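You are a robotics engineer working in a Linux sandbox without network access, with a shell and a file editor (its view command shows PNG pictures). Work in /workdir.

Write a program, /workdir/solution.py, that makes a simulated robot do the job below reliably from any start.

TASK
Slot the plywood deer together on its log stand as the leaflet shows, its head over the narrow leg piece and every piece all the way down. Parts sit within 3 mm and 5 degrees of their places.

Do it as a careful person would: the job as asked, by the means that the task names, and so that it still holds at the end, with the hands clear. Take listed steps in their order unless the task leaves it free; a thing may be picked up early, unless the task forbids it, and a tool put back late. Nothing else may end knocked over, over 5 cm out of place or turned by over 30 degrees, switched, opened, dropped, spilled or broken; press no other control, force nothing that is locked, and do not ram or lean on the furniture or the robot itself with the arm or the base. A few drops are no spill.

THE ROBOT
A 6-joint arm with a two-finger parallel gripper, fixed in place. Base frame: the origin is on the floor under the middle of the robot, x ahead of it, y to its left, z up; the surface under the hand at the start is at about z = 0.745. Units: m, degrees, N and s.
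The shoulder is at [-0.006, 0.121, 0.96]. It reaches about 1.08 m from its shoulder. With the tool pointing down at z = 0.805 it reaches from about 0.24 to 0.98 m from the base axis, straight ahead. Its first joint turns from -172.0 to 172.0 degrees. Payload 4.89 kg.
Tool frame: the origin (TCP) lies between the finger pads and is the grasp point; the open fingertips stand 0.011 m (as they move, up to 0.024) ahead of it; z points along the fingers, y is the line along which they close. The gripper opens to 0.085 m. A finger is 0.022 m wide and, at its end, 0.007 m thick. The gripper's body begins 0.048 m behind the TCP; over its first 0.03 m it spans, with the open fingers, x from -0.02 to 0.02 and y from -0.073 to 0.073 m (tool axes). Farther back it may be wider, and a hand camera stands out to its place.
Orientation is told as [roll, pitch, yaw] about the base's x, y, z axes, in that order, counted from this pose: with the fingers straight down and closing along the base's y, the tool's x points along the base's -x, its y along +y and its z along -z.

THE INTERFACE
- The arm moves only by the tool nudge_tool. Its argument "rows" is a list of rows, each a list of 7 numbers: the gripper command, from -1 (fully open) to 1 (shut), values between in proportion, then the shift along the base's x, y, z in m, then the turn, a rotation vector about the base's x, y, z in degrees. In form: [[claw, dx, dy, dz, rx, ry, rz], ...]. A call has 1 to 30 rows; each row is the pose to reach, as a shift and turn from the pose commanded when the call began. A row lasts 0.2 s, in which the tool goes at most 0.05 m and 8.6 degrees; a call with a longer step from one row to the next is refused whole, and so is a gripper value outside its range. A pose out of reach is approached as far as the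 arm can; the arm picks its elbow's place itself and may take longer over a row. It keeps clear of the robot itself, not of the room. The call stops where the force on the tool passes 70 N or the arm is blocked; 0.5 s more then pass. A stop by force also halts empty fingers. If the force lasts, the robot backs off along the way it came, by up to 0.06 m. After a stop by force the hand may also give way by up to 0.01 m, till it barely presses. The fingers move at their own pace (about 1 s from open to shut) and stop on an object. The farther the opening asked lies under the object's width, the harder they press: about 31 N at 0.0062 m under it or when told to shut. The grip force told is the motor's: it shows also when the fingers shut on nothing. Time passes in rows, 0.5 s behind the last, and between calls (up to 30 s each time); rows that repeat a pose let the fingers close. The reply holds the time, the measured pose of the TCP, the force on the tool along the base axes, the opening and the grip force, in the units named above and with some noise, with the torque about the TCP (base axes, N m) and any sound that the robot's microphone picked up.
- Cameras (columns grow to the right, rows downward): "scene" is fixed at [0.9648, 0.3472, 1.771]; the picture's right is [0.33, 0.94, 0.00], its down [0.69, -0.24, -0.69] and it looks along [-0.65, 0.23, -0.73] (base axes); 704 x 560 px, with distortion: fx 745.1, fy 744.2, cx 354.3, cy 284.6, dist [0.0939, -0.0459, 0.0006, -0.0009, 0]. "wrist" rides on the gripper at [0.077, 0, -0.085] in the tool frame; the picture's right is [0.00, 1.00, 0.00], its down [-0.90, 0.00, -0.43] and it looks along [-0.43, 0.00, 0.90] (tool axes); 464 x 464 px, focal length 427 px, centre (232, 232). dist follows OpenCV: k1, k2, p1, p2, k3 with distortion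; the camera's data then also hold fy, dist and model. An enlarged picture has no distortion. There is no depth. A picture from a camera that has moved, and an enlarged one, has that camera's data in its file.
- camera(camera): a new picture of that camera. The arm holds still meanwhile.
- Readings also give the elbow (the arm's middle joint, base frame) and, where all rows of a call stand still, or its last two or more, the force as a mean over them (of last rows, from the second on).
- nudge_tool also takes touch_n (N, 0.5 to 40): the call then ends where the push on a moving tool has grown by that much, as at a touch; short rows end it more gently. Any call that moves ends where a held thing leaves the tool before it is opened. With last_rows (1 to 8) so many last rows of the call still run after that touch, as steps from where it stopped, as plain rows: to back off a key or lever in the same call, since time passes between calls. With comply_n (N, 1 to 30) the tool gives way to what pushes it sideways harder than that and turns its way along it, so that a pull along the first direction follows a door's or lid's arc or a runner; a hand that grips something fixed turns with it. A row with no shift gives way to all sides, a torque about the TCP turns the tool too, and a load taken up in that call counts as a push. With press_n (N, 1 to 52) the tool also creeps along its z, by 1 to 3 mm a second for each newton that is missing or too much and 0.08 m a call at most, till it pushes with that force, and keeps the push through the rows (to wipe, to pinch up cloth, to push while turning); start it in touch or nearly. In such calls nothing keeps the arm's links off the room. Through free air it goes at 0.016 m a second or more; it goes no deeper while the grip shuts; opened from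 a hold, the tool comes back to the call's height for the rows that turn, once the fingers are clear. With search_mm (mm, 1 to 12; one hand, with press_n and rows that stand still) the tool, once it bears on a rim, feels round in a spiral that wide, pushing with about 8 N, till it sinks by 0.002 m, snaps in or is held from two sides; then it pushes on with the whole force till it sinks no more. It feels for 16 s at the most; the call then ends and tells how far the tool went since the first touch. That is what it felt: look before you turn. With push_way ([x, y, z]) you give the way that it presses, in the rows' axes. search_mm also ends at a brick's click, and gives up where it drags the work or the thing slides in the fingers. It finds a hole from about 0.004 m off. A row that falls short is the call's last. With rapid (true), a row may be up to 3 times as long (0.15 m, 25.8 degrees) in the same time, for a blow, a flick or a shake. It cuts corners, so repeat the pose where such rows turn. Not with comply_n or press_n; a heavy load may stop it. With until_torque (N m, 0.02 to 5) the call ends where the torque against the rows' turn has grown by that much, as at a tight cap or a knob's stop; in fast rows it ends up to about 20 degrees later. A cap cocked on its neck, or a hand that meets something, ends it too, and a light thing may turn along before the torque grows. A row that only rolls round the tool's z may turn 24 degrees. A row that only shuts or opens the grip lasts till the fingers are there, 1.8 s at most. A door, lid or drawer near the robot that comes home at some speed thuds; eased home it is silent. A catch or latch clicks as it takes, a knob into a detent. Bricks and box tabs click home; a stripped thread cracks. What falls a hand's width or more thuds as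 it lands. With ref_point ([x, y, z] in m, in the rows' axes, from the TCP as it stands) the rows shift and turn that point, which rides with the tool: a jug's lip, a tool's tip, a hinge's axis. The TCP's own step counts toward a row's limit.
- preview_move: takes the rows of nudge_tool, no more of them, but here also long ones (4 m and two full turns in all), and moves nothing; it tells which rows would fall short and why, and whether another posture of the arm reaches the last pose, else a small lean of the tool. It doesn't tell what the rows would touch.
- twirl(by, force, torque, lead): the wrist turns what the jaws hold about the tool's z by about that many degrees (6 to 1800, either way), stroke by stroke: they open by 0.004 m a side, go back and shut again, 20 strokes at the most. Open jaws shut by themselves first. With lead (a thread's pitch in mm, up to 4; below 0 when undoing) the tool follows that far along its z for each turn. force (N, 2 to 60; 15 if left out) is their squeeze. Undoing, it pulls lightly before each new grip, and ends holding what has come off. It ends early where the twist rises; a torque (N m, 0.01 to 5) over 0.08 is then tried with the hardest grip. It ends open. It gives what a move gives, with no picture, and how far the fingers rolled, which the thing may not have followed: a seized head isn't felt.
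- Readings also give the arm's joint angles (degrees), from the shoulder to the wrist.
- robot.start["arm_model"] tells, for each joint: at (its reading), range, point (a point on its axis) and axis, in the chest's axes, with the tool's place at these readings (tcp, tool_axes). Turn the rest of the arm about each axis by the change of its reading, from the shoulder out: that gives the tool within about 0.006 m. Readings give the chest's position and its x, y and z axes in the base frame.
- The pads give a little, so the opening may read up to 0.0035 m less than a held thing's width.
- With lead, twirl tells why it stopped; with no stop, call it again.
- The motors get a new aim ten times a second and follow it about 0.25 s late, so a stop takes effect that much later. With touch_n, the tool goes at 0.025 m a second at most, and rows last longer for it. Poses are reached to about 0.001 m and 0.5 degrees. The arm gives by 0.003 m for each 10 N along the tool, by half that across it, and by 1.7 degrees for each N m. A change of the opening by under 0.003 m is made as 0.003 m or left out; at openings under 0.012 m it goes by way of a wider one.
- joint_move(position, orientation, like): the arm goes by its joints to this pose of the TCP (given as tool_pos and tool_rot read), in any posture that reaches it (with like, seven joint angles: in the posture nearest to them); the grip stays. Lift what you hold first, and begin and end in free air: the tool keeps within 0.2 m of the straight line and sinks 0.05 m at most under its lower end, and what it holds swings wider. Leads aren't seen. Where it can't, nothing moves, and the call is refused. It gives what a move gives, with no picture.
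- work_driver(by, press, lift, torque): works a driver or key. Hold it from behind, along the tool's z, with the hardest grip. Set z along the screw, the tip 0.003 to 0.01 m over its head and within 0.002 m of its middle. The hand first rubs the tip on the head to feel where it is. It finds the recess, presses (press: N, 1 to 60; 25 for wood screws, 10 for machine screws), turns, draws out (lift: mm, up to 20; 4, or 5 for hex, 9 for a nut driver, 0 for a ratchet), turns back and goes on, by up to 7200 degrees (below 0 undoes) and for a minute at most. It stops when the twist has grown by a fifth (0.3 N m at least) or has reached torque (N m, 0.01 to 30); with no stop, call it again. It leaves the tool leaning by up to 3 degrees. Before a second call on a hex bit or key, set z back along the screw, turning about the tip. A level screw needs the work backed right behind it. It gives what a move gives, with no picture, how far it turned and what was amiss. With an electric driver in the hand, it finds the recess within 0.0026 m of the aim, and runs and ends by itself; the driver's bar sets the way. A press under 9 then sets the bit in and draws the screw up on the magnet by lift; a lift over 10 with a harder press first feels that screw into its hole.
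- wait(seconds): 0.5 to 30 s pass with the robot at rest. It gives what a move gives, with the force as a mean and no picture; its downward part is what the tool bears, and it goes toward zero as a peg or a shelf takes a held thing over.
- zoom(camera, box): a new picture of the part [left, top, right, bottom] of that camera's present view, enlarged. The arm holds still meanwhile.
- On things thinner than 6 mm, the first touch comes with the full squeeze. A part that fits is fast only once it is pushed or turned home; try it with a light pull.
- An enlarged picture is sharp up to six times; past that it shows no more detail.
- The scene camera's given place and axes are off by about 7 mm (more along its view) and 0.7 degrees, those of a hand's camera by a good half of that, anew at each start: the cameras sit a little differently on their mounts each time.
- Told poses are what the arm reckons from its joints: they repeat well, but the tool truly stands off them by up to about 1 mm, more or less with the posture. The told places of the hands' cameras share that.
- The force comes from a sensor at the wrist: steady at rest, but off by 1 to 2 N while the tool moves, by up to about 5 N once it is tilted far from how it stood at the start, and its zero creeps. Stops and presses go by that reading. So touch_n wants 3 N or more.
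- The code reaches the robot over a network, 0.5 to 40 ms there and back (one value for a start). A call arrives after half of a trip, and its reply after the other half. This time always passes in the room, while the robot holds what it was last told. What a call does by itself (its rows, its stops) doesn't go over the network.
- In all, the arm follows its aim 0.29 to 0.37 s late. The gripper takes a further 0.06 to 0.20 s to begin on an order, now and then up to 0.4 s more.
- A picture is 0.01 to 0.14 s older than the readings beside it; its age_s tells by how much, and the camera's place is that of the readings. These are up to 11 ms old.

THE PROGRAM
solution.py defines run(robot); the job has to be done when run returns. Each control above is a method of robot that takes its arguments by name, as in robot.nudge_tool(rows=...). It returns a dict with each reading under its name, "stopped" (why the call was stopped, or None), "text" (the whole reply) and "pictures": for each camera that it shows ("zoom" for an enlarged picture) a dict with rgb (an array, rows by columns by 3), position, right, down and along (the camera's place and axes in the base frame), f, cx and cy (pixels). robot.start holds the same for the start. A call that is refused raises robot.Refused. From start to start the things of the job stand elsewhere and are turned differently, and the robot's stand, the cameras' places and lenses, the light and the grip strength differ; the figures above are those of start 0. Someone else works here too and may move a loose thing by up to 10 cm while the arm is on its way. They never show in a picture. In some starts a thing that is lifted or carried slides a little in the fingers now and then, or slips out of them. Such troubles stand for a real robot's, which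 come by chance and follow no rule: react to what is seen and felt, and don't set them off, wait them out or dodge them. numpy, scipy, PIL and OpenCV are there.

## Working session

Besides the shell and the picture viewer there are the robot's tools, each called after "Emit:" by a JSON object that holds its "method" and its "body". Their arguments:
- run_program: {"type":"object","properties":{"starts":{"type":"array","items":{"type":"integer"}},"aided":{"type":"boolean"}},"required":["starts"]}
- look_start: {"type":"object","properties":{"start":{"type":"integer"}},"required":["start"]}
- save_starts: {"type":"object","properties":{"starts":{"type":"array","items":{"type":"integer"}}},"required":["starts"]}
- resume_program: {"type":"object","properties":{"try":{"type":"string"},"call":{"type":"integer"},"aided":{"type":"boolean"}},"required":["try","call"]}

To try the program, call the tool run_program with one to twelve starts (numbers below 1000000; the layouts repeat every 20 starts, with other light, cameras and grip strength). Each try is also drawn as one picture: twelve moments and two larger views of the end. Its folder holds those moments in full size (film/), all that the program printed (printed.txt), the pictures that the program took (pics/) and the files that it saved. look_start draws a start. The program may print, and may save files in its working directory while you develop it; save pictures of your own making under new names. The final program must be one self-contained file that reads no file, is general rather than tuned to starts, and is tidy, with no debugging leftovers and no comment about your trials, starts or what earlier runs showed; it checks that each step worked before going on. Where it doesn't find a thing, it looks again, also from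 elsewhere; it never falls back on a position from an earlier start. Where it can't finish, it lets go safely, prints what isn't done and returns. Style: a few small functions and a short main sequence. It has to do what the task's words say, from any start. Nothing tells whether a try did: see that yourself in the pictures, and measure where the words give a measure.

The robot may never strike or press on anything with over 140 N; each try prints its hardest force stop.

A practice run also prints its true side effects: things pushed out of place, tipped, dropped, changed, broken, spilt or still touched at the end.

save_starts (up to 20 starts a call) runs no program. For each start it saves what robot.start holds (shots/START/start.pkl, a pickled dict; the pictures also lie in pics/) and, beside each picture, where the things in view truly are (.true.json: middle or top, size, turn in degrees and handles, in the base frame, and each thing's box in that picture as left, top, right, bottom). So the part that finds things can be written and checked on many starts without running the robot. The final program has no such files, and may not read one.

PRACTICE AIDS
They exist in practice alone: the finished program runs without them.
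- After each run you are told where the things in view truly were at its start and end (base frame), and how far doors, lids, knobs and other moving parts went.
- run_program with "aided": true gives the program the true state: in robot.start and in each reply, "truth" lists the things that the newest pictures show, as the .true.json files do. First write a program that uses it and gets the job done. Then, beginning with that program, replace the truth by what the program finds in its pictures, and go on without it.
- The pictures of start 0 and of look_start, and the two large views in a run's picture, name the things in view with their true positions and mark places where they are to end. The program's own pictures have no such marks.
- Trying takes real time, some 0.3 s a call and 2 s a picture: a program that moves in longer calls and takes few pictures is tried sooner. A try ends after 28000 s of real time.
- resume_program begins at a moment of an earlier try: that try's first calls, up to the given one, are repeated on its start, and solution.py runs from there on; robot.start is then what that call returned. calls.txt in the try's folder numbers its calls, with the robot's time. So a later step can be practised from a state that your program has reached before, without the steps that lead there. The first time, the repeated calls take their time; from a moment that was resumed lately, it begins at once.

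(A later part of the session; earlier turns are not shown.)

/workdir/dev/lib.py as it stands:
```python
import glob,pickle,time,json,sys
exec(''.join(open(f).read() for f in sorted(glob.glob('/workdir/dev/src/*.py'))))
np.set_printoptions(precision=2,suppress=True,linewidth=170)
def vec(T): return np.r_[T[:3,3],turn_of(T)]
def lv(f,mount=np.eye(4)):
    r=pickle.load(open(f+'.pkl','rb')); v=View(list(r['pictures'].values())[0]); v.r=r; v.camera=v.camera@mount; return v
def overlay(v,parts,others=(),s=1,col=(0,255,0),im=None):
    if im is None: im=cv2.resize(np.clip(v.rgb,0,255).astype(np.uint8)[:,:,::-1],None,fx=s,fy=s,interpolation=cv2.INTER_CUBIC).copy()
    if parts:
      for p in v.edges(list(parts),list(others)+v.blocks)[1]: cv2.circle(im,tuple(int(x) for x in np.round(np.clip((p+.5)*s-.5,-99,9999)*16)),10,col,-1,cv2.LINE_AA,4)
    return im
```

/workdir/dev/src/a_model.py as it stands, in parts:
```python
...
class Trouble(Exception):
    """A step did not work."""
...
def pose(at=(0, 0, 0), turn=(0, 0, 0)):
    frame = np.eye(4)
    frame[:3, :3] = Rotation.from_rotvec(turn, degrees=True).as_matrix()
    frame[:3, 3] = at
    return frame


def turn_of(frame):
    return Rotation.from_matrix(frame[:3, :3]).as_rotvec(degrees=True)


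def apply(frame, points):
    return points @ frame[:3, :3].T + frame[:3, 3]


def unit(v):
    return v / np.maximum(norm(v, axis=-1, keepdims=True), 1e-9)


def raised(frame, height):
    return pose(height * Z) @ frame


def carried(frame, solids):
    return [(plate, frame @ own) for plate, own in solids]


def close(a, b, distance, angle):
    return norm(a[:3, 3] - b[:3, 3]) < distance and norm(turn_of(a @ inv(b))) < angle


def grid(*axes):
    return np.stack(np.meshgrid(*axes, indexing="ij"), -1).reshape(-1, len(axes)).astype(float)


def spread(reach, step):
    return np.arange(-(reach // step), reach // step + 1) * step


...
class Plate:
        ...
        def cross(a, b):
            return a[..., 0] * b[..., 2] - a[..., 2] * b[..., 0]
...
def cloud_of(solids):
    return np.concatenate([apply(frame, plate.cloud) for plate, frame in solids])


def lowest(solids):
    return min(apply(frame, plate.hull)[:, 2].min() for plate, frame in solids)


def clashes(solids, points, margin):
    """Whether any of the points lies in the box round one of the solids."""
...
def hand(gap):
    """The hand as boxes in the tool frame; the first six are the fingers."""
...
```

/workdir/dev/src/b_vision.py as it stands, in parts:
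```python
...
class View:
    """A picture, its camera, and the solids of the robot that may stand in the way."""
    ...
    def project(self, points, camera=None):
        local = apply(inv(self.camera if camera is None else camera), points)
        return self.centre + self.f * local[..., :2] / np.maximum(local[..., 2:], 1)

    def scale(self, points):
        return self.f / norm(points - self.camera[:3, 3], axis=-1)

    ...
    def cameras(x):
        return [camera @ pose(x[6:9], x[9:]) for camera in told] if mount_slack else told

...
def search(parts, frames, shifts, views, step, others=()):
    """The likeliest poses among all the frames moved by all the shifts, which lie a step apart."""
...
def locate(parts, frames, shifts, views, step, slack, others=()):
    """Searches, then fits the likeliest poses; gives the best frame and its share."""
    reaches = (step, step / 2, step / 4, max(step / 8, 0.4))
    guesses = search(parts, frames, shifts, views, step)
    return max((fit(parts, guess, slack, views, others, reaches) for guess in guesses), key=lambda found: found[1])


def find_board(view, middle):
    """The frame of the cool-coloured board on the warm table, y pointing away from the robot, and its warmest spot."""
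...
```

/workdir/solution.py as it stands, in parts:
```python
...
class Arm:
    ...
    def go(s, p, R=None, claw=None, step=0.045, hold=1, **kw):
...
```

```bash
cd /workdir/dev/src && cat > c_arm.py <<'E'
# ---------------------------------------------------------------- the arm

class Arm:
    UPPER, FORE, SIDEWAYS, WRIST, HAND = 425, 392, 134, 100, 242

    def __init__(self, robot):
        self.robot, self.claw, self.holding = robot, -1.0, 0
        self.shoulder = 1000 * np.add(robot.start["chest position"], robot.start["arm_model"]["point"][0])
        self.read(robot.start)

    def read(self, reply):
        self.tool = pose(1000 * np.array(reply["tool_pos"]))
        self.tool[:3, :3] = Rotation.from_euler("xyz", reply["tool_rot"], degrees=True).as_matrix() @ DOWN[:3, :3]
        self.gap, self.upward_force = round(1000 * reply["finger_gap"]), reply["ft_force"][2]

    def bearing(self, point):
        return np.degrees(np.arctan2(*(point - self.shoulder)[1::-1]))

    def wrist_joints(self, tool):
        """Where the wrist's joints would stand, or None if the pose is too far, too near or too twisted."""
        centre = apply(tool, -self.HAND * Z) - self.shoulder
        pan = np.arctan2(centre[1], centre[0]) - np.arcsin(min(self.SIDEWAYS / norm(centre[:2]), 1))
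        axis = np.array([-np.sin(pan), np.cos(pan), 0])
        out = unit(np.cross(tool[:3, 2], axis))
        joints = np.array([centre - self.WRIST * out, centre - self.WRIST * out - self.SIDEWAYS * axis])
        span = norm(joints[1])
        if not 300 < span < self.UPPER + self.FORE - 5 or tool[:3, 0] @ out > 0.965 or tool[2, 2] > -0.5:
            return None
        rise = np.arcsin(joints[1, 2] / span) + np.arccos((self.UPPER ** 2 + span ** 2 - self.FORE ** 2) / (2 * self.UPPER * span))
        return joints + self.shoulder if np.degrees(rise) < 100 else None

    def coordinates(self, tool):
        """Radius, bearing, height, lean and spin: straight lines in these keep the joints in range."""
        bearing = self.bearing(tool[:3, 3])
        lean = unit(np.cross(tool[:3, 2], Z)) * np.degrees(np.arccos(min(-tool[2, 2], 1)))
        spin = (turn_of(pose(turn=-lean) @ tool @ DOWN)[2] - bearing + 192) % 360 + bearing - 192
        return np.array([norm((tool[:3, 3] - self.shoulder)[:2]), bearing, tool[2, 3], *lean, spin])

    def path(self, start, goal, step):
        """Poses from start to goal, at most about a step apart, that begin and end gently."""
        a, b = self.coordinates(start), self.coordinates(goal)
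        length = norm((b - a)[:3] * (1, np.radians(max(a[0], b[0])), 1))
        count = int(1.6 * max(length / step, (norm((b - a)[3:6]) + abs(b[6] - a[6])) / 7.5)) + 1
        frames = []
        for share in (1 - np.cos(np.pi * np.arange(1, count + 1) / count)) / 2:
            radius, bearing, height, *lean, spin = a + share * (b - a)
            at = apply(pose((*self.shoulder[:2], height), bearing * Z), radius * X)
            frames.append(pose(at, lean) @ pose(turn=spin * Z) @ DOWN)
        return frames

    def send(self, frames, **options):
        rows = [[self.claw, *(f - self.tool)[:3, 3] / 1000, *turn_of(f @ inv(self.tool))] for f in frames]
        reply = self.robot.nudge_tool(rows=np.array(rows).tolist(), **options)
        self.read(reply)
        if self.holding and (self.gap < self.holding - 3.5 or "left the tool" in str(reply["stopped"])):
            raise Trouble("it slipped out of the fingers")
        return reply["stopped"]

    def move(self, goal, step=40):
        frames = self.path(self.tool, goal, step) + [goal]
        while frames:
            stopped = self.send(frames[:21])
            if stopped or not close(self.tool, frames[:21][-1], 4, 2):
                raise Trouble(f"the arm did not arrive ({stopped or 'out of reach'})")
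            frames = frames[21:]

    def feel(self, goal):
        """Goes slowly towards the goal until something bears the tool; tells whether it got there freely."""
        resting = self.upward_force
        for _ in range(8):
            frames = self.path(self.tool, goal, 3.5)
            stopped = self.send(frames[:29] + frames[:29][-1:], touch_n=7)
            if self.upward_force - resting > 4:
                return False
            if not stopped and len(frames) <= 29:
                return close(self.tool, goal, 2, 2)
        return False

    def jaws(self, opening):
        self.claw, self.holding = 1 - 2 * min(opening / FULL_OPENING, 1), 0
        self.send([self.tool] * 6)


E
cat > d_job.py <<'E'
# ---------------------------------------------------------------- the job

SURE, SEEN = 0.55, 0.4
HEADROOM = 88
EYE = np.eye(4)
ON_BOARD, FREE = (4, 4, 0.5, 0.2, 0.2, 3), (4, 4, 3, 4, 4, 4)


def resting(piece, turns, height):
    """The piece in each of the turns, its middle over the origin and its lowest corner at that height."""
    frames = [turn @ pose(-piece.middle) for turn in turns]
    return [raised(frame, height - lowest([(piece, frame)])) for frame in frames]


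def turns_of(piece, rolls, pitches=(0,), yaw_step=10):
    yaws = range(0, 180 if piece.crosswise and rolls == (0,) else 360, yaw_step)
    return [pose(turn=a * Z) @ pose(turn=b * X) @ pose(turn=c * Y) for a, b, c in product(yaws, rolls, pitches)]


class Job:
    def __init__(self, robot):
        self.robot, self.arm = robot, Arm(robot)
        self.cameras = {name: View(picture) for name, picture in robot.start["pictures"].items()}
        self.lens, self.mount = inv(self.arm.tool) @ self.cameras["wrist"].camera, EYE
        self.board = self.stand = None
        self.floor = BOARD_TOP
        self.fixtures = []  # the leaflet and the holders
        self.loose = {}     # piece: its frame
        self.fitted = {}    # piece: its frame in the stand's
        self.held = []      # the piece in the hand, with its frame in the tool's

    # what stands where

    def deer(self):
        return [LOG, *self.fitted.items()]

    def things(self, but=None):
        deer = [] if self.stand is None else carried(self.stand, self.deer())
        return [solid for solid in [*self.fixtures, *self.loose.items(), *deer] if solid[0] is not but]

    def free(self, tool, solids, points, margin, floor=0):
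        """Whether the arm reaches the pose with these solids clear of the points and of the board."""
        joints = self.arm.wrist_joints(tool)
        if joints is None or lowest(carried(tool, solids)) < self.floor + max(floor, margin):
            return False
        return norm(points - joints[:, None], axis=2).min() > 75 and not clashes(carried(tool, solids), points, margin)

    def travel(self, goal):
        """Goes up, across and down by the lowest free way; tells whether there was one."""
        arm, points = self.arm, cloud_of(self.things())
        solids = hand(arm.gap) + self.held
        floor = HEADROOM * (norm((goal - arm.tool)[:2, 3]) > 30)
        if not self.free(goal, solids, points, 2):
            return False
        for up, down in sorted(product((0, 20, 40, 60, 80, 105, 130, 160, 200), repeat=2), key=sum):
            start, end = raised(arm.tool, up), raised(goal, down)
            across = [end, *[start][:bool(self.held) or arm.tool[2, 3] < self.floor + 230]]
            if all(self.free(f, solids, points, 8, floor) for f in across) \
                    and all(self.free(f, solids, points, 8, floor) for f in arm.path(start, end, 25)[-1:0:-1]
                            if f[2, 3] < self.floor + 230) \
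                    and all(self.free(f, solids, points, 2) for f in arm.path(end, goal, 20)):
                for frame in [start][:up] + [end] + [goal][:down]:
                    arm.move(frame, 30 if self.held else 40)
                return True
        return False

    # looking

    def snap(self, camera, target, radius):
        """An enlarged picture round the target."""
        wide, tool, solids = self.cameras[camera], self.arm.tool, hand(self.arm.gap)
        if camera == "wrist":
            wide.camera, solids = tool @ self.lens @ self.mount, solids[:6]
        half = np.clip(radius * wide.scale(target), wide.size.min() / 12, wide.size.min() / 2)
        middle = np.clip(wide.project(target), half, wide.size - half)
        reply = self.robot.zoom(camera=camera, box=np.rint([*middle - half, *middle + half]).astype(int).tolist())
        view = View(reply["pictures"]["zoom"], carried(tool, solids + self.held))
        if camera == "wrist":
            view.camera = view.camera @ self.mount
        return view

    def look(self, target, turn, distance, radius, lean=15):
        """A picture of the target from the hand, seen from the robot's side turned by about that angle."""
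        for back, swing, tilt in product((0, 60), (0, 25, -25, 60, -60, 120), (lean, 0, 30, -15)):
            tool = pose(turn=(self.arm.bearing(target) + turn + swing) * Z) @ pose(turn=-tilt * Y) @ DOWN
            tool[:3, 3] = target - apply(tool @ self.lens, (distance + back) * Z)
            if self.travel(tool):
                return self.snap("wrist", target, radius)
        raise Trouble("there is no place to look from")

    def look_twice(self, target, distance, radius):
        turns = sorted((-32, 32), key=lambda t: abs(self.arm.bearing(target) + t - self.arm.coordinates(self.arm.tool)[6]))
        return [self.look(target, turn, distance, radius) for turn in turns]

    def spots(self, *first):
        """Where to look for something: these places first, then all over the board."""
        tiles = [(-215, 0), (215, 0), (0, 0), *product((-290, -100, 100, 290), (90, -110))]
        return [np.array([*spot[:2], self.floor + 20]) for spot in [*first, *apply(self.board, np.insert(tiles, 2, 0, 1))]]

    def find_stand(self, near):
        """Finds the stand, with whatever is fitted to it."""
        self.stand, yaws = None, range(0, 360, 8)
        for spot in self.spots(near):
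            views = [self.look(spot, 0, 360, 200, lean=0)]
            frames = [pose((*spot[:2], self.floor), yaw * Z) for yaw in yaws]
            frame, share = locate(self.deer(), frames, grid(spread(140, 4), spread(140, 4), [0]), views, 4, ON_BOARD)
            if share > SEEN:
                views = [self.look(apply(frame, 26 * Z), 0, 260, 75 + 25 * bool(self.fitted), lean=0)]
                frames = [frame @ pose(turn=yaw * Z) for yaw in (0, 180)]
                frame, share = locate(self.deer(), frames, grid(spread(12, 2), spread(12, 2), [0]), views, 3, (4, 4, 5, 0.2, 0.2, 3))
                if share > SURE:
                    self.stand = frame
                    return views
        raise Trouble("the stand is not in sight")

    def calibrate(self, views):
        """Finds how the hand's camera truly sits, and the stand with it, from pictures taken all round."""
        for turn, lean in ((35, 10), (85, 0), (-35, 15), (-85, -12)):
            views.append(self.look(apply(self.stand, 26 * Z), turn, 220, 60, lean))
            told, reaches = views[0].camera, (8, 5, 3, 1.5, 0.8, 0.4)
            stand, share = fit([LOG], self.stand, (6, 6, 4, 0.01, 0.01, 3), views, (), reaches, (4, 4, 4, 0.5, 0.5, 0.5))
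            if share < SEEN:
                raise Trouble("the pictures of the stand do not agree")
            self.stand, self.mount = stand, self.mount @ inv(told) @ views[0].camera
        self.floor = self.stand[2, 3]

    def inspect(self, piece, frame):
        """Looks closely at where the piece should be; notes and tells whether it is there."""
        self.loose[piece] = frame
        views = self.look_twice(apply(frame, piece.middle), 240, norm(piece.high - piece.low) / 2 + 15)
        holder = [(piece.holder, frame)] * bool(frame[2, 2] > 0.98 and frame[2, 3] < self.floor + 5)
        self.loose[piece], share = fit([(piece, EYE)], frame, FREE, views, self.things(piece) + holder, (6, 3, 1.5, 0.8, 0.4))
        if share < SURE:
            del self.loose[piece]
        return share >= SURE

    def survey(self, pieces, *near):
        """Looks about until all the pieces are found; those that fell may lie in any way."""
        for spot in self.spots(*near):
            missing = [piece for piece in pieces if piece not in self.loose]
            if not missing:
                return
            views = self.look_twice(spot, 380, 220)
            for piece in missing:
                self.find_piece(piece, spot, views, fallen=bool(near))
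        if any(piece not in self.loose for piece in pieces):
            raise Trouble("a piece is not in sight")

    def find_piece(self, piece, spot, views, fallen):
        upright, flat = turns_of(piece, (0,)), turns_of(piece, (90,) if piece.crosswise else (90, -90))
        banks = [(upright, [0], 150)]
        if fallen:
            banks = [(upright + flat, [0], 150), (upright + flat, [-9, 10, 26], 110),
                     (turns_of(piece, (0, 25, 50, 72), range(0, 360, 20), 15), [0], 80)]
        for turns, heights, reach in banks:
            frames = [pose((*spot[:2], 0)) @ frame for frame in resting(piece, turns, self.floor)]
            shifts = grid(spread(reach, 5), spread(reach, 5), heights)
            frame, share = locate([(piece, EYE)], frames, shifts, views, 5, FREE, self.things())
            if share > SEEN and self.inspect(piece, frame):
                return

    def take_stock(self):
        self.board, blob = find_board(self.snap("scene", self.arm.tool[:3, 3], 5000), self.arm.shoulder)
        self.fixtures, self.loose = carried(self.board, [LEAFLET]), {}
        self.calibrate(self.find_stand(blob))
        self.survey(PIECES)
        self.fixtures += [(piece.holder, frame) for piece, frame in self.loose.items()]

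    # planning

    def seats(self, piece):
        """The piece's places: the antlers and the tail follow the body as it truly sits."""
        follow = self.fitted[BODY] @ inv(BODY.seats[0]) if piece in (ANTLERS, TAIL) else EYE
        return [self.stand @ follow @ seat for seat in piece.seats]

    def rests(self, piece, points):
        """Free places on the board: first upright, then flat with the top towards the robot."""
        spots = apply(self.board, grid(spread(300, 50), spread(100, 50), [0]))
        room = np.array([norm(points[:, :2] - spot[:2], axis=1).min() for spot in spots]) - norm(piece.high - piece.low) / 2
        spots = spots[np.argsort(-np.minimum(room, 25) + 0.02 * np.abs(norm(spots - self.arm.shoulder, axis=1) - 680))[:8]]
        for rolls, yaws in (((0,), range(0, 360, 45)), ((90, -90), (0, 30, -30))):
            for spot, roll, yaw in product(spots, rolls, yaws):
                turn = pose(turn=(self.arm.bearing(spot) + yaw - roll) * Z) @ pose(turn=roll * X)
                yield 1 + bool(roll), pose((*spot[:2], 0)) @ resting(piece, [turn], self.floor)[0]

    def usable(self, tool, width, points):
        """Whether the open hand can come to this pose along its fingers, and be lifted from it."""
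        opened = hand(min(width + 14, FULL_OPENING))
        return all(self.free(tool @ pose(-back * Z), opened, points, 0.3) for back in (0, 15, 30, 50)) \
            and self.arm.wrist_joints(raised(tool, max(40, self.floor + HEADROOM + 70 - tool[2, 3]))) is not None

    def destination(self, piece, grip, width, goals):
        """The first of the (rank, frame) goals that this grip serves, as (cost, frame)."""
        points, served = cloud_of(self.things(piece)), []
        for rank, goal in goals:
            if served and rank:
                break
            tool = goal @ grip
            if (not rank or not clashes([(piece, goal)], points, 8)) and self.usable(tool, width, points):
                away = self.stand[:3, 0] + unit((tool[:3, 3] - self.arm.shoulder) * (1, 1, 0))
                served.append((100 * rank + 10 * tool[2, 2] + 0.1 * tool[:3, 0] @ away, goal))
        return min(served, key=lambda way: way[0], default=(np.inf, None))

    def goals(self, piece, seated=True):
        return [(0, seat) for seat in self.seats(piece)] * seated + list(self.rests(piece, cloud_of(self.things(piece))))

    def choose_grip(self, piece):
        points, goals = cloud_of(self.things()), self.goals(piece)
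        grips = [(grip, width) for grip, width in piece.grips if self.usable(self.loose[piece] @ grip, width, points)]
        for choice in (goals[:len(piece.seats)], goals):
            costs = [self.destination(piece, grip, width, choice)[0] + 20 * (width > 6) for grip, width in grips]
            if min(costs, default=np.inf) < np.inf:
                return grips[np.argmin(np.round(costs, 2))]
        raise Trouble("there is no way to grip it")

    # handling

    def pick(self, piece):
        arm = self.arm
        grip, width = self.choose_grip(piece)
        arm.jaws(width + 14)
        back = max(30, np.max(-apply(inv(grip), piece.hull)[:, 2]) + 34) if width == 6 else 40
        if not self.travel(self.loose[piece] @ grip @ pose(-back * Z)):
            raise Trouble("there is no free way to it")
        frame = self.loose[piece]
        view = self.snap("wrist", apply(frame, piece.middle), norm(piece.high - piece.low) / 2 + 10)
        spot = pose(apply(frame, piece.middle))
        now, share = fit(carried(inv(spot), [(piece, frame)]), spot, (1, 1, 0.1, 0.2, 0.2, 1), [view], self.things(piece), (2, 1, 0.5))
        if share < SEEN or not close(now, spot, 2.5, 3):
            del self.loose[piece]
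            raise Trouble("it is no longer where it was")
        frame = self.loose[piece] = now @ inv(spot) @ frame
        arm.move(frame @ grip @ pose(-(back - 8) * Z))
        if not arm.feel(frame @ grip) and not close(arm.tool, frame @ grip, 2, 3):
            del self.loose[piece]
            raise Trouble("the fingers met something")
        arm.jaws(0)
        del self.loose[piece]
        if not width - 3.5 < arm.gap < width + 2:
            raise Trouble("the fingers did not close on it")
        arm.holding, self.held = arm.gap, [(piece, inv(grip))]
        arm.move(raised(arm.tool, 16 if frame[2, 3] < self.floor + 5 else piece.lap + 4), 5)

    def measure_hold(self, seated):
        """Measures the deer and the piece in the hand, from the hand and from the side."""
        (piece, hold), tool = self.held[0], self.arm.tool
        foot = apply(tool @ hold, piece.middle * (1, 1, 0.3))
        views = [self.snap("wrist", foot, norm(piece.high - piece.low) / 3 + 45)]
        if seated:
            stand, share = fit(self.deer(), self.stand, (2, 2, 0.1, 0.05, 0.05, 1), views)
            if share < SEEN:
                self.find_stand(self.stand[:3, 3])
                return
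            self.stand = stand
            side = self.snap("scene", (foot + apply(stand, 26 * Z)) / 2, 100)
            shifts, slack = grid(spread(36, 3), spread(36, 3), [0]), (10, 10, 10, 0.7, 0.7, 0.7)
            guesses = search(self.deer(), [stand], shifts, [side], 3, side.blocks)
            seen, share = max((fit(self.deer(), g, slack, [side]) for g in guesses[:4]), key=lambda found: found[1])
            side.camera = stand @ inv(seen) @ side.camera
            views += [side] * bool(share > SURE)
        for view in views:
            view.blocks.pop()
        pads = tool @ pose(12 * Z)
        parts, play = [(piece, inv(pads) @ tool @ hold)], 0.3 if self.arm.holding < 8 else 2
        frames = [pads @ pose(turn=angle * Y) for angle in spread(24, 3)]
        shifts = grid(spread(4, 2), [0], np.arange(-2, 15, 2)) @ pads[:3, :3].T
        guesses = [pads] + search(parts, frames, shifts, views, 2, views[0].blocks)[:5]
        fits = [fit(parts, g, (3, 0.1, 3, play, 4, play), views, self.things(), (1.5, 0.8, 0.4)) for g in guesses]
        best = np.argmax([share + 0.04 * close(frame, pads, 1, 1) for frame, share in fits])
        if fits[best][1] > SEEN:
            self.held = [(piece, inv(tool) @ fits[best][0] @ parts[0][1])]

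    def aim(self, seated):
        """Where the held piece is to go, whether that is its seat, and the tool's pose there."""
        piece, hold = self.held[0]
        cost, goal = self.destination(piece, inv(hold), self.arm.holding, self.goals(piece, seated))
        if goal is None:
            raise Trouble("there is nowhere to put it")
        return goal, cost < 50, goal @ inv(hold)

    def line_up(self, seated):
        """Brings the piece just over its goal, and corrects until a new measurement agrees."""
        piece = self.held[0][0]
        goal, seated, tool = self.aim(seated)
        for height in (20, 6, 6, 6, 6, 6):
            hover = raised(tool, piece.lap * seated + height)
            if close(hover, self.arm.tool, 20, 6):
                self.arm.move(hover, 8)
            elif not self.travel(hover):
                raise Trouble("there is no free way to carry it")
            self.measure_hold(seated)
            before, (goal, seated, tool) = tool, self.aim(seated)
            if height < 10 and close(before, tool, 1.5, 1.5):
                break
        return goal, seated, tool

    def put(self, piece):
        """Lowers the held piece into its seat, or onto the board to grip it anew; gives where it was let go."""
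        arm = self.arm
        for attempt, nudge in enumerate([0 * X, 0 * X, 1.3 * X, -1.3 * X, 1.3 * Y, -1.3 * Y, 0 * X]):
            goal, seated, tool = self.line_up(seated=attempt < 6)
            tool = pose(goal[:3, :3] @ nudge * seated) @ tool
            arm.move(raised(tool, piece.lap * seated + 5), 4)
            arm.feel(raised(tool, -5))
            if seated and arm.tool[2, 3] - tool[2, 3] > 2:
                self.measure_hold(seated)
            if not seated or close(arm.tool @ self.held[0][1], goal, 4, 4):
                break
            arm.move(raised(arm.tool, piece.lap + 12 - (arm.tool - tool)[2, 3]), 5)
        self.let_go()
        return goal, seated

    def let_go(self):
        width, self.held = self.arm.holding or self.arm.gap, []
        self.arm.jaws(width + 14)
        self.arm.move(self.arm.tool @ pose(-55 * Z), 15)

    def check(self):
        """Measures every fitted piece; one that is not in its seat counts as loose again."""
        views = self.look_twice(apply(self.stand, (30 + 12 * len(self.fitted)) * Z), 280, 110)
        stand, share = fit(self.deer(), self.stand, (3, 3, 0.1, 0.05, 0.05, 2), views)
        if share < SEEN:
            return
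        self.stand = stand
        for piece, own in list(self.fitted.items()):
            frame, share = fit([(piece, EYE)], stand @ own, (2, 2, 2, 2, 2, 2), views, self.things(piece), (2, 1, 0.5))
            self.fitted[piece] = inv(stand) @ frame
            if share < SEEN or not any(close(self.fitted[piece], seat, 2.2, 4) for seat in piece.seats):
                del self.fitted[piece]
                raise Trouble("it is not in its seat")

    def fit_in(self, piece):
        if piece not in self.loose:
            self.survey([piece], self.last_seen[piece])
        self.last_seen[piece] = apply(self.loose[piece], piece.middle)
        self.pick(piece)
        goal, seated = self.put(piece)
        self.last_seen[piece] = apply(goal, piece.middle)
        if seated:
            self.fitted[piece] = inv(self.stand) @ goal
            self.check()
        else:
            self.inspect(piece, goal)

    def recover(self):
        if self.held:
            piece, hold = self.held[0]
            self.last_seen[piece] = apply(self.arm.tool @ hold, piece.middle)
        self.let_go()


def run(robot):
    job = Job(robot)
    job.last_seen = {}
    job.take_stock()
    for _ in range(12):
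        todo = [piece for piece in PIECES if piece not in job.fitted]
        if not todo:
            break
        try:
            job.fit_in(todo[0])
        except Trouble as trouble:
            print(f"{todo[0].name}: {trouble}")
            job.recover()
    print("not done:", [piece.name for piece in PIECES if piece not in job.fitted])
E
cd .. && cat > harness.py <<'E'


# ======== dev harness ========
import pickle as _pk, time as _tm, traceback as _tb, sys as _sys
_run, _fit, _LOG, _T = run, fit, [], {}
def _v(T): return np.round(np.r_[T[:3, 3], turn_of(T)], 1).tolist()
def note(*a): _LOG.append(' '.join(str(x) for x in a))
class _Rec:
    def __init__(s, robot): s.r, s.start, s.Refused, s.calls = robot, robot.start, robot.Refused, [('start', {}, robot.start)]
    def __getattr__(s, name):
        def call(**kw):
            if name == 'nudge_tool': kw = _meddle(s, kw)
            rep = getattr(s.r, name)(**kw); s.calls.append((name, kw, dict(rep)))
            if rep.get('stopped') and 'as much as' not in rep['stopped']: note('  STOP', len(s.calls) - 1, rep['stopped'][:90])
            for t in rep.get('truth') or []: _T[t['name']] = t
            return rep
        return call
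def _meddle(rec, kw): return kw
def _wrap(name):
    f = getattr(Job, name)
    def g(self, *a, **k):
        t = _tm.process_time(); note(f'[{len(self.robot.calls)}]', name, *[x.name for x in a if isinstance(x, Piece)])
        return f(self, *a, **k)
    setattr(Job, name, g)
for _n in 'find_stand calibrate inspect survey find_piece pick measure_hold put check recover'.split(): _wrap(_n)
_last = []
def fit(parts, frame, slack, views, *a, **k):
    r = _fit(parts, frame, slack, views, *a, **k)
    key = (len(_LOG), tuple(id(v) for v in views), tuple(id(p) for p, _ in parts))
    line = f"    fit {getattr(parts[-1][0], 'name', 'log')[:6]}x{len(parts)} v{len(views)} {r[1]:.2f} {_v(r[0] @ (parts[0][1] if len(parts) == 1 and parts[0] is not LOG else np.eye(4)))} d{_v(inv(frame) @ r[0])}"
    if _last and _last[0] == key:
        if r[1] > _last[1]: _LOG[-1] = line + '*'; _last[1] = r[1]
    else:
        _LOG.append(line); _last[:] = [(len(_LOG), key[1], key[2]), r[1]]
    return r
def run(robot):
    rec = _Rec(robot); t = _tm.process_time()
    try: _run(rec)
    except Exception: print(_tb.format_exc()[-900:])
    print('cpu', round(_tm.process_time() - t), 'calls', len(rec.calls))
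    open('log.txt', 'w').write('\n'.join(_LOG) + '\n')
    if not hasattr(robot, 'replay'): _pk.dump(rec.calls, open('calls.pkl', 'wb'))
E
cat > build.sh <<'E'
#!/bin/bash
cd /workdir/dev; cat src/*.py > ../solution.py
for f in "$@"; do cat $f.py >> ../solution.py; done
python -m py_compile ../solution.py && wc -l ../solution.py
E
chmod +x build.sh; ./build.sh harness; cat > t5.py <<'E'
from lib import *
m=pose((-4.54,-1.84,-2.6),(0.07,0.04,0.27))
for p,k,c in ((NARROW,0,(80,669)),(BODY,0,(80,669)),(WIDE,2,(520,669)),(ANTLERS,2,(520,669)),(TAIL,2,(520,669)),(TAIL,0,(80,669)),(NARROW,2,(520,669)),(WIDE,0,(80,669))):
    v=[lv(f'/workdir/runs/012_start8/survey{k}',m)]; t=time.time()
    frames=[pose((*c,0))@f for f in resting(p,turns_of(p,(0,)),754)]
    f,s=locate([(p,EYE)],frames,grid(spread(150,5),spread(150,5),[0]),v,5,FREE); print(p.name,vec(f),round(s,2),round(time.time()-t,1))
v=[lv(f'/workdir/runs/012_start8/survey1')]; t=time.time()
f,s=locate([LOG],[pose((280,700,754),y*Z) for y in range(0,360,8)],grid(spread(140,4),spread(140,4),[0]),v,4,ON_BOARD); print(vec(f),s,time.time()-t)
E
python t5.py
```

```text
896 ../solution.py
narrow leg piece [128.89 614.43 753.45   0.25   0.24 179.73] 0.55 0.4
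body [ 83.89 719.41 753.51  -0.59   0.4    0.11] 0.72 0.5
wide leg piece [469.23 718.72 754.06  -0.34   0.89 179.46] 0.63 0.4
antlers [533.81 614.85 753.39   0.02   0.06 179.84] 0.7 0.4
tail [ 438.8   594.53  754.08    0.09   -0.11 -179.86] 0.66 0.3
tail [134.72 780.55 755.01   1.79   2.89  89.  ] 0.29 0.3
narrow leg piece [516.39 818.92 753.93   0.27  -0.63  91.67] 0.49 0.4
wide leg piece [ 89.58 818.76 755.83  -0.36  -1.69  89.62] 0.52 0.4
[294.68 682.79 754.03  -0.02  -0.1    0.22] 0.6964285714285714 0.3725278377532959
```

```bash
cd /workdir/dev && python - <<'E'
p='src/d_job.py'; s=open(p).read()
s=s.replace('''    def find_stand(self, near):''','''    def shifts(self, spot, reach, step, heights=(0,)):
        """Shifts from the spot that stay on this side of the leaflet, whose drawings look like the kit."""
        shifts = grid(spread(reach, step), spread(reach, step), heights)
        return shifts[apply(inv(self.board), spot + shifts)[:, 1] < BOARD_SIZE[1] / 2 + 15]

    def find_stand(self, near):''')
s=s.replace("grid(spread(140, 4), spread(140, 4), [0]), views","self.shifts(spot, 140, 4), views")
s=s.replace('''            shifts = grid(spread(reach, 5), spread(reach, 5), heights)
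            frame, share = locate([(piece, EYE)], frames, shifts, views''','''            frame, share = locate([(piece, EYE)], frames, self.shifts(spot, reach, 5, heights), views''')
open(p,'w').write(s)
E
./build.sh harness
```

```text
900 ../solution.py
```

Emit:
{"method": "run_program", "body": {"starts": [8]}}

```text
start 8: the program ran to its end; ended at 0 s after 1 calls; force stops 0; side effects: none; picture: runs/015_start8/film.png
truly, at the start (base frame, m): narrow leg piece middle [0.13, 0.615, 0.793], turned 0.0 degrees; wide leg piece middle [0.47, 0.72, 0.793], turned 0.0 degrees; deer body middle [0.1, 0.72, 0.791], turned 0.0 degrees; antler piece middle [0.535, 0.615, 0.784], turned 0.0 degrees; deer tail middle [0.44, 0.595, 0.773], turned 0.0 degrees; deer kit board middle [0.3, 0.645, 0.754], turned 0.0 degrees; slotted log stand middle [0.3, 0.679, 0.767], turned 0.0 degrees
truly, at the end (base frame, m): narrow leg piece middle [0.13, 0.615, 0.793], turned 0.0 degrees; wide leg piece middle [0.47, 0.72, 0.793], turned 0.0 degrees; deer body middle [0.1, 0.72, 0.791], turned 0.0 degrees; antler piece middle [0.535, 0.615, 0.784], turned 0.0 degrees; deer tail middle [0.44, 0.595, 0.773], turned 0.0 degrees; deer kit board middle [0.3, 0.645, 0.754], turned 0.0 degrees; slotted log stand middle [0.3, 0.679, 0.767], turned 0.0 degrees
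ost recent call last):
  File "solution.py", line 896, in run
    try: _run(rec)
         ~~~~^^^^^
  File "solution.py", line 848, in run
    job.take_stock()
    ~~~~~~~~~~~~~~^^
  File "solution.py", line 658, in take_stock
    self.calibrate(self.find_stand(blob))
                   ~~~~~~~~~~~~~~~^^^^^^
  File "solution.py", line 881, in g
    return f(self, *a, **k)
  File "solution.py", line 598, in find_stand
    views = [self.look(spot, 0, 360, 200, lean=0)]
             ~~~~~~~~~^^^^^^^^^^^^^^^^^^^^^^^^^^^
  File "solution.py", line 576, in look
    if self.travel(tool):
       ~~~~~~~~~~~^^^^^^
  File "solution.py", line 546, in travel
    across = [end, *[start][:bool(self.held) or arm.tool[2, 3] < self.floor + 230]]
                    ~~~~~~~^^^^^^^^^^^^^^^^^^^^^^^^^^^^^^^^^^^^^^^^^^^^^^^^^^^^^^^
TypeError: slice indices must be integers or None or have an __index__ method

cpu 1 calls 2
```

```bash
cd /workdir/dev && python - <<'E'
p='src/d_job.py'; s=open(p).read()
a=s.index("            across = [end"); b=s.index("                    and all(self.free(f, solids, points, 2)")
s=s[:a]+'''            if all(self.free(f, solids, points, 8, floor) for f in (start, end)) \\
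                    and all(self.free(f, solids, points, 8, floor) for f in arm.path(start, end, 25)) \\
'''+s[b:]
s=s.replace('''        self.fixtures, self.loose = carried(self.board, [LEAFLET]), {}
''','''        self.fixtures, self.loose = carried(self.board, [LEAFLET]), {}
        self.arm.unfold()
''')
open(p,'w').write(s)
p='src/c_arm.py'; s=open(p).read()
s=s.replace('''    def feel(self''','''    def unfold(self):
        """Takes the hand out to where it can turn without meeting the robot."""
        outward = (self.tool[:3, 3] - self.shoulder) * (1, 1, 0)
        self.move(pose(unit(outward) * max(0, 500 - norm(outward))) @ self.tool)

    def feel(self''')
open(p,'w').write(s)
E
./build.sh harness
```

```text
904 ../solution.py
```

Emit:
{"method": "run_program", "body": {"starts": [8]}}

```text
start 8: the program ran to its end; ended at 116 s after 56 calls; force stops 0; side effects: deer fore is still touched; picture: runs/016_start8/film.png
truly, at the start (base frame, m): narrow leg piece middle [0.13, 0.615, 0.793], turned 0.0 degrees; wide leg piece middle [0.47, 0.72, 0.793], turned 0.0 degrees; deer body middle [0.1, 0.72, 0.791], turned 0.0 degrees; antler piece middle [0.535, 0.615, 0.784], turned 0.0 degrees; deer tail middle [0.44, 0.595, 0.773], turned 0.0 degrees; deer kit board middle [0.3, 0.645, 0.754], turned 0.0 degrees; slotted log stand middle [0.3, 0.679, 0.767], turned 0.0 degrees
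truly, at the end (base frame, m): narrow leg piece middle [0.334, 0.68, 0.839], turned 90.0 degrees; wide leg piece middle [0.47, 0.72, 0.793], turned 0.0 degrees; deer body middle [0.1, 0.72, 0.791], turned 0.0 degrees; antler piece middle [0.535, 0.615, 0.784], turned 0.0 degrees; deer tail middle [0.44, 0.595, 0.773], turned 0.0 degrees; slotted log stand middle [0.3, 0.679, 0.767], turned 0.0 degrees; deer kit board middle [0.3, 0.645, 0.754], turned 0.0 degrees; deer leaflet middle [0.3, 0.939, 0.878], turned 2.0 degrees

  File "solution.py", line 885, in g
    return f(self, *a, **k)
  File "solution.py", line 798, in put
    goal, seated, tool = self.line_up(seated=attempt < 6)
                         ~~~~~~~~~~~~^^^^^^^^^^^^^^^^^^^^
  File "solution.py", line 789, in line_up
    before, (goal, seated, tool) = tool, self.aim(seated)
                                         ~~~~~~~~^^^^^^^^
  File "solution.py", line 773, in aim
    cost, goal = self.destination(piece, inv(hold), self.arm.holding, self.goals(piece, seated))
                                                                      ~~~~~~~~~~^^^^^^^^^^^^^^^
  File "solution.py", line 702, in goals
    return [(0, seat) for seat in self.seats(piece)] * seated + list(self.rests(piece, cloud_of(self.things(piece))))
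           ~~~~~~~~~~~~~~~~~~~~~~~~~~~~~~~~~~~~~~~~~~^~~~~~~~
TypeError: can't multiply sequence by non-int of type 'numpy.bool'

cpu 14 calls 57
```

```bash
cd /workdir && cut -c1-130 runs/016_start8/log.txt; sed -i 's/return goal, cost < 50, goal @ inv(hold)/return goal, bool(cost < 50), goal @ inv(hold)/' dev/src/d_job.py; dev/build.sh harness
```

```text
[3] find_stand
    fit logx1 v1 0.83 [295.8, 682.8, 753.8, 0.0, 0.1, 0.3] d[-0.2, -1.2, -0.2, 0.0, 0.1, 0.3]
    fit logx1 v1 0.98 [295.9, 683.6, 752.5, -0.0, -0.0, 0.2] d[0.2, 0.8, -1.3, -0.0, -0.1, -0.1]
[7] calibrate
    fit logx1 v2 0.98 [298.5, 679.0, 751.8, -0.0, -0.0, 0.0] d[2.6, -4.6, -0.6, 0.0, -0.0, -0.2]
    fit logx1 v3 0.98 [298.8, 679.2, 753.0, -0.0, -0.0, 0.3] d[0.3, 0.2, 1.1, -0.0, 0.0, 0.3]
    fit logx1 v4 0.97 [298.8, 679.2, 753.9, -0.0, -0.0, 0.2] d[0.1, -0.0, 0.9, -0.0, 0.0, -0.2]
    fit logx1 v5 0.98 [298.8, 679.3, 754.1, -0.0, -0.0, 0.1] d[-0.0, 0.0, 0.2, -0.0, 0.0, -0.0]
[16] survey
[20] find_piece narrow leg piece
    fit narrowx1 v2 0.73 [128.9, 614.1, 754.1, -0.1, -0.0, 0.1] d[-1.1, -0.9, 0.0, -0.1, -0.0, 0.1]
[20] inspect narrow leg piece
    fit narrowx1 v2 0.97 [128.9, 613.7, 754.4, -0.0, -0.1, 0.1] d[-0.1, -0.4, 0.2, 0.0, -0.1, 0.1]
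[24] find_piece wide leg piece
    fit wide lx1 v2 0.14 [129.2, 613.7, 755.7, -1.1, -0.7, 11.8] d[-1.0, -1.1, 1.6, -1.1, -0.6, 1.8]
[24] find_piece body
    fit bodyx1 v2 0.78 [83.7, 719.0, 754.2, -0.2, -0.0, 0.1] d[-1.8, -1.0, 0.1, -0.2, -0.0, 0.1]
[24] inspect body
    fit bodyx1 v2 0.95 [83.9, 719.0, 754.3, 0.1, -0.1, 0.1] d[0.2, -0.0, 0.1, 0.3, -0.0, 0.0]
[28] find_piece antlers
    fit antlerx1 v2 0.09 [139.6, 712.3, 755.6, 1.2, 1.4, 52.3] d[-2.3, -1.4, 1.5, 1.6, 0.7, 2.3]*
[28] find_piece tail
    fit tailx1 v2 0.35 [130.9, 639.4, 753.1, -0.6, 2.7, 47.7] d[0.1, -1.1, -1.1, 0.6, 2.6, -2.3]*
[32] find_piece wide leg piece
    fit wide lx1 v2 0.64 [468.5, 719.3, 754.6, 0.2, -0.1, 0.1] d[-1.5, -0.7, 0.5, 0.2, -0.1, 0.1]
[32] inspect wide leg piece
    fit wide lx1 v2 0.96 [468.8, 719.6, 753.9, -0.1, -0.0, 0.1] d[0.3, 0.2, -0.7, -0.3, 0.1, -0.0]
[36] find_piece antlers
    fit antlerx1 v2 0.64 [533.6, 614.5, 754.5, 0.2, -0.1, 0.0] d[-1.4, -0.5, 0.4, 0.2, -0.1, 0.0]
[36] inspect antlers
    fit antlerx1 v2 0.91 [533.6, 614.1, 754.4, -0.0, 0.0, 0.1] d[-0.0, -0.4, -0.1, -0.2, 0.1, 0.1]
[40] find_piece tail
    fit tailx1 v2 0.72 [438.6, 594.4, 754.6, -0.2, 0.5, -180.0] d[1.2, 0.9, 0.5, -0.3, -0.2, 10.0]*
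[40] inspect tail
    fit tailx1 v2 0.90 [438.8, 594.4, 754.0, 0.3, 0.2, 179.8] d[-0.1, -0.0, -0.6, 0.4, -0.1, -0.2]
[44] pick narrow leg piece
    fit narrowx1 v1 0.76 [128.7, 614.1, 754.3, -0.0, -0.0, 0.2] d[-0.2, 0.4, -0.0, 0.0, 0.0, 0.0]
[52] put narrow leg piece
[55] measure_hold
    fit logx1 v1 0.98 [298.8, 679.1, 754.1, -0.0, -0.0, 0.1] d[0.0, -0.1, 0.0, -0.0, -0.0, -0.0]
    fit logx1 v1 0.94 [286.7, 681.0, 749.9, 0.3, -0.1, 0.1] d[-3.1, 1.9, -4.2, 0.3, -0.0, -0.1]
    fit narrowx1 v2 0.40 [333.1, 678.9, 801.1, -0.2, 0.2, 91.1] d[0.1, -0.2, -0.7, 0.1, 0.3, -0.7]
904 ../solution.py
```

Emit:
{"method": "run_program", "body": {"starts": [8]}}

```text
start 8: the program ran to its end; ended at 2354 s after 757 calls; force stops 0; side effects: none; picture: runs/017_start8/film.png
truly, at the start (base frame, m): narrow leg piece middle [0.13, 0.615, 0.793], turned 0.0 degrees; wide leg piece middle [0.47, 0.72, 0.793], turned 0.0 degrees; deer body middle [0.1, 0.72, 0.791], turned 0.0 degrees; antler piece middle [0.535, 0.615, 0.784], turned 0.0 degrees; deer tail middle [0.44, 0.595, 0.773], turned 0.0 degrees; deer kit board middle [0.3, 0.645, 0.754], turned 0.0 degrees; slotted log stand middle [0.3, 0.679, 0.767], turned 0.0 degrees
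truly, at the end (base frame, m): narrow leg piece middle [0.327, 0.682, 0.805], turned -93.0 degrees; wide leg piece middle [0.259, 0.686, 0.805], turned 87.0 degrees; deer body middle [0.308, 0.683, 0.849], turned -3.0 degrees; antler piece middle [0.35, 0.681, 0.895], turned 87.0 degrees; deer tail middle [0.44, 0.595, 0.773], turned 0.0 degrees
antlers: the arm did not arrive (out of reach)
antlers: a piece is not in sight
antlers: a piece is not in sight
antlers: a piece is not in sight
antlers: a piece is not in sight
antlers: a piece is not in sight
antlers: a piece is not in sight
antlers: a piece is not in sight
not done: ['antlers', 'tail']
cpu 1128 calls 758
```

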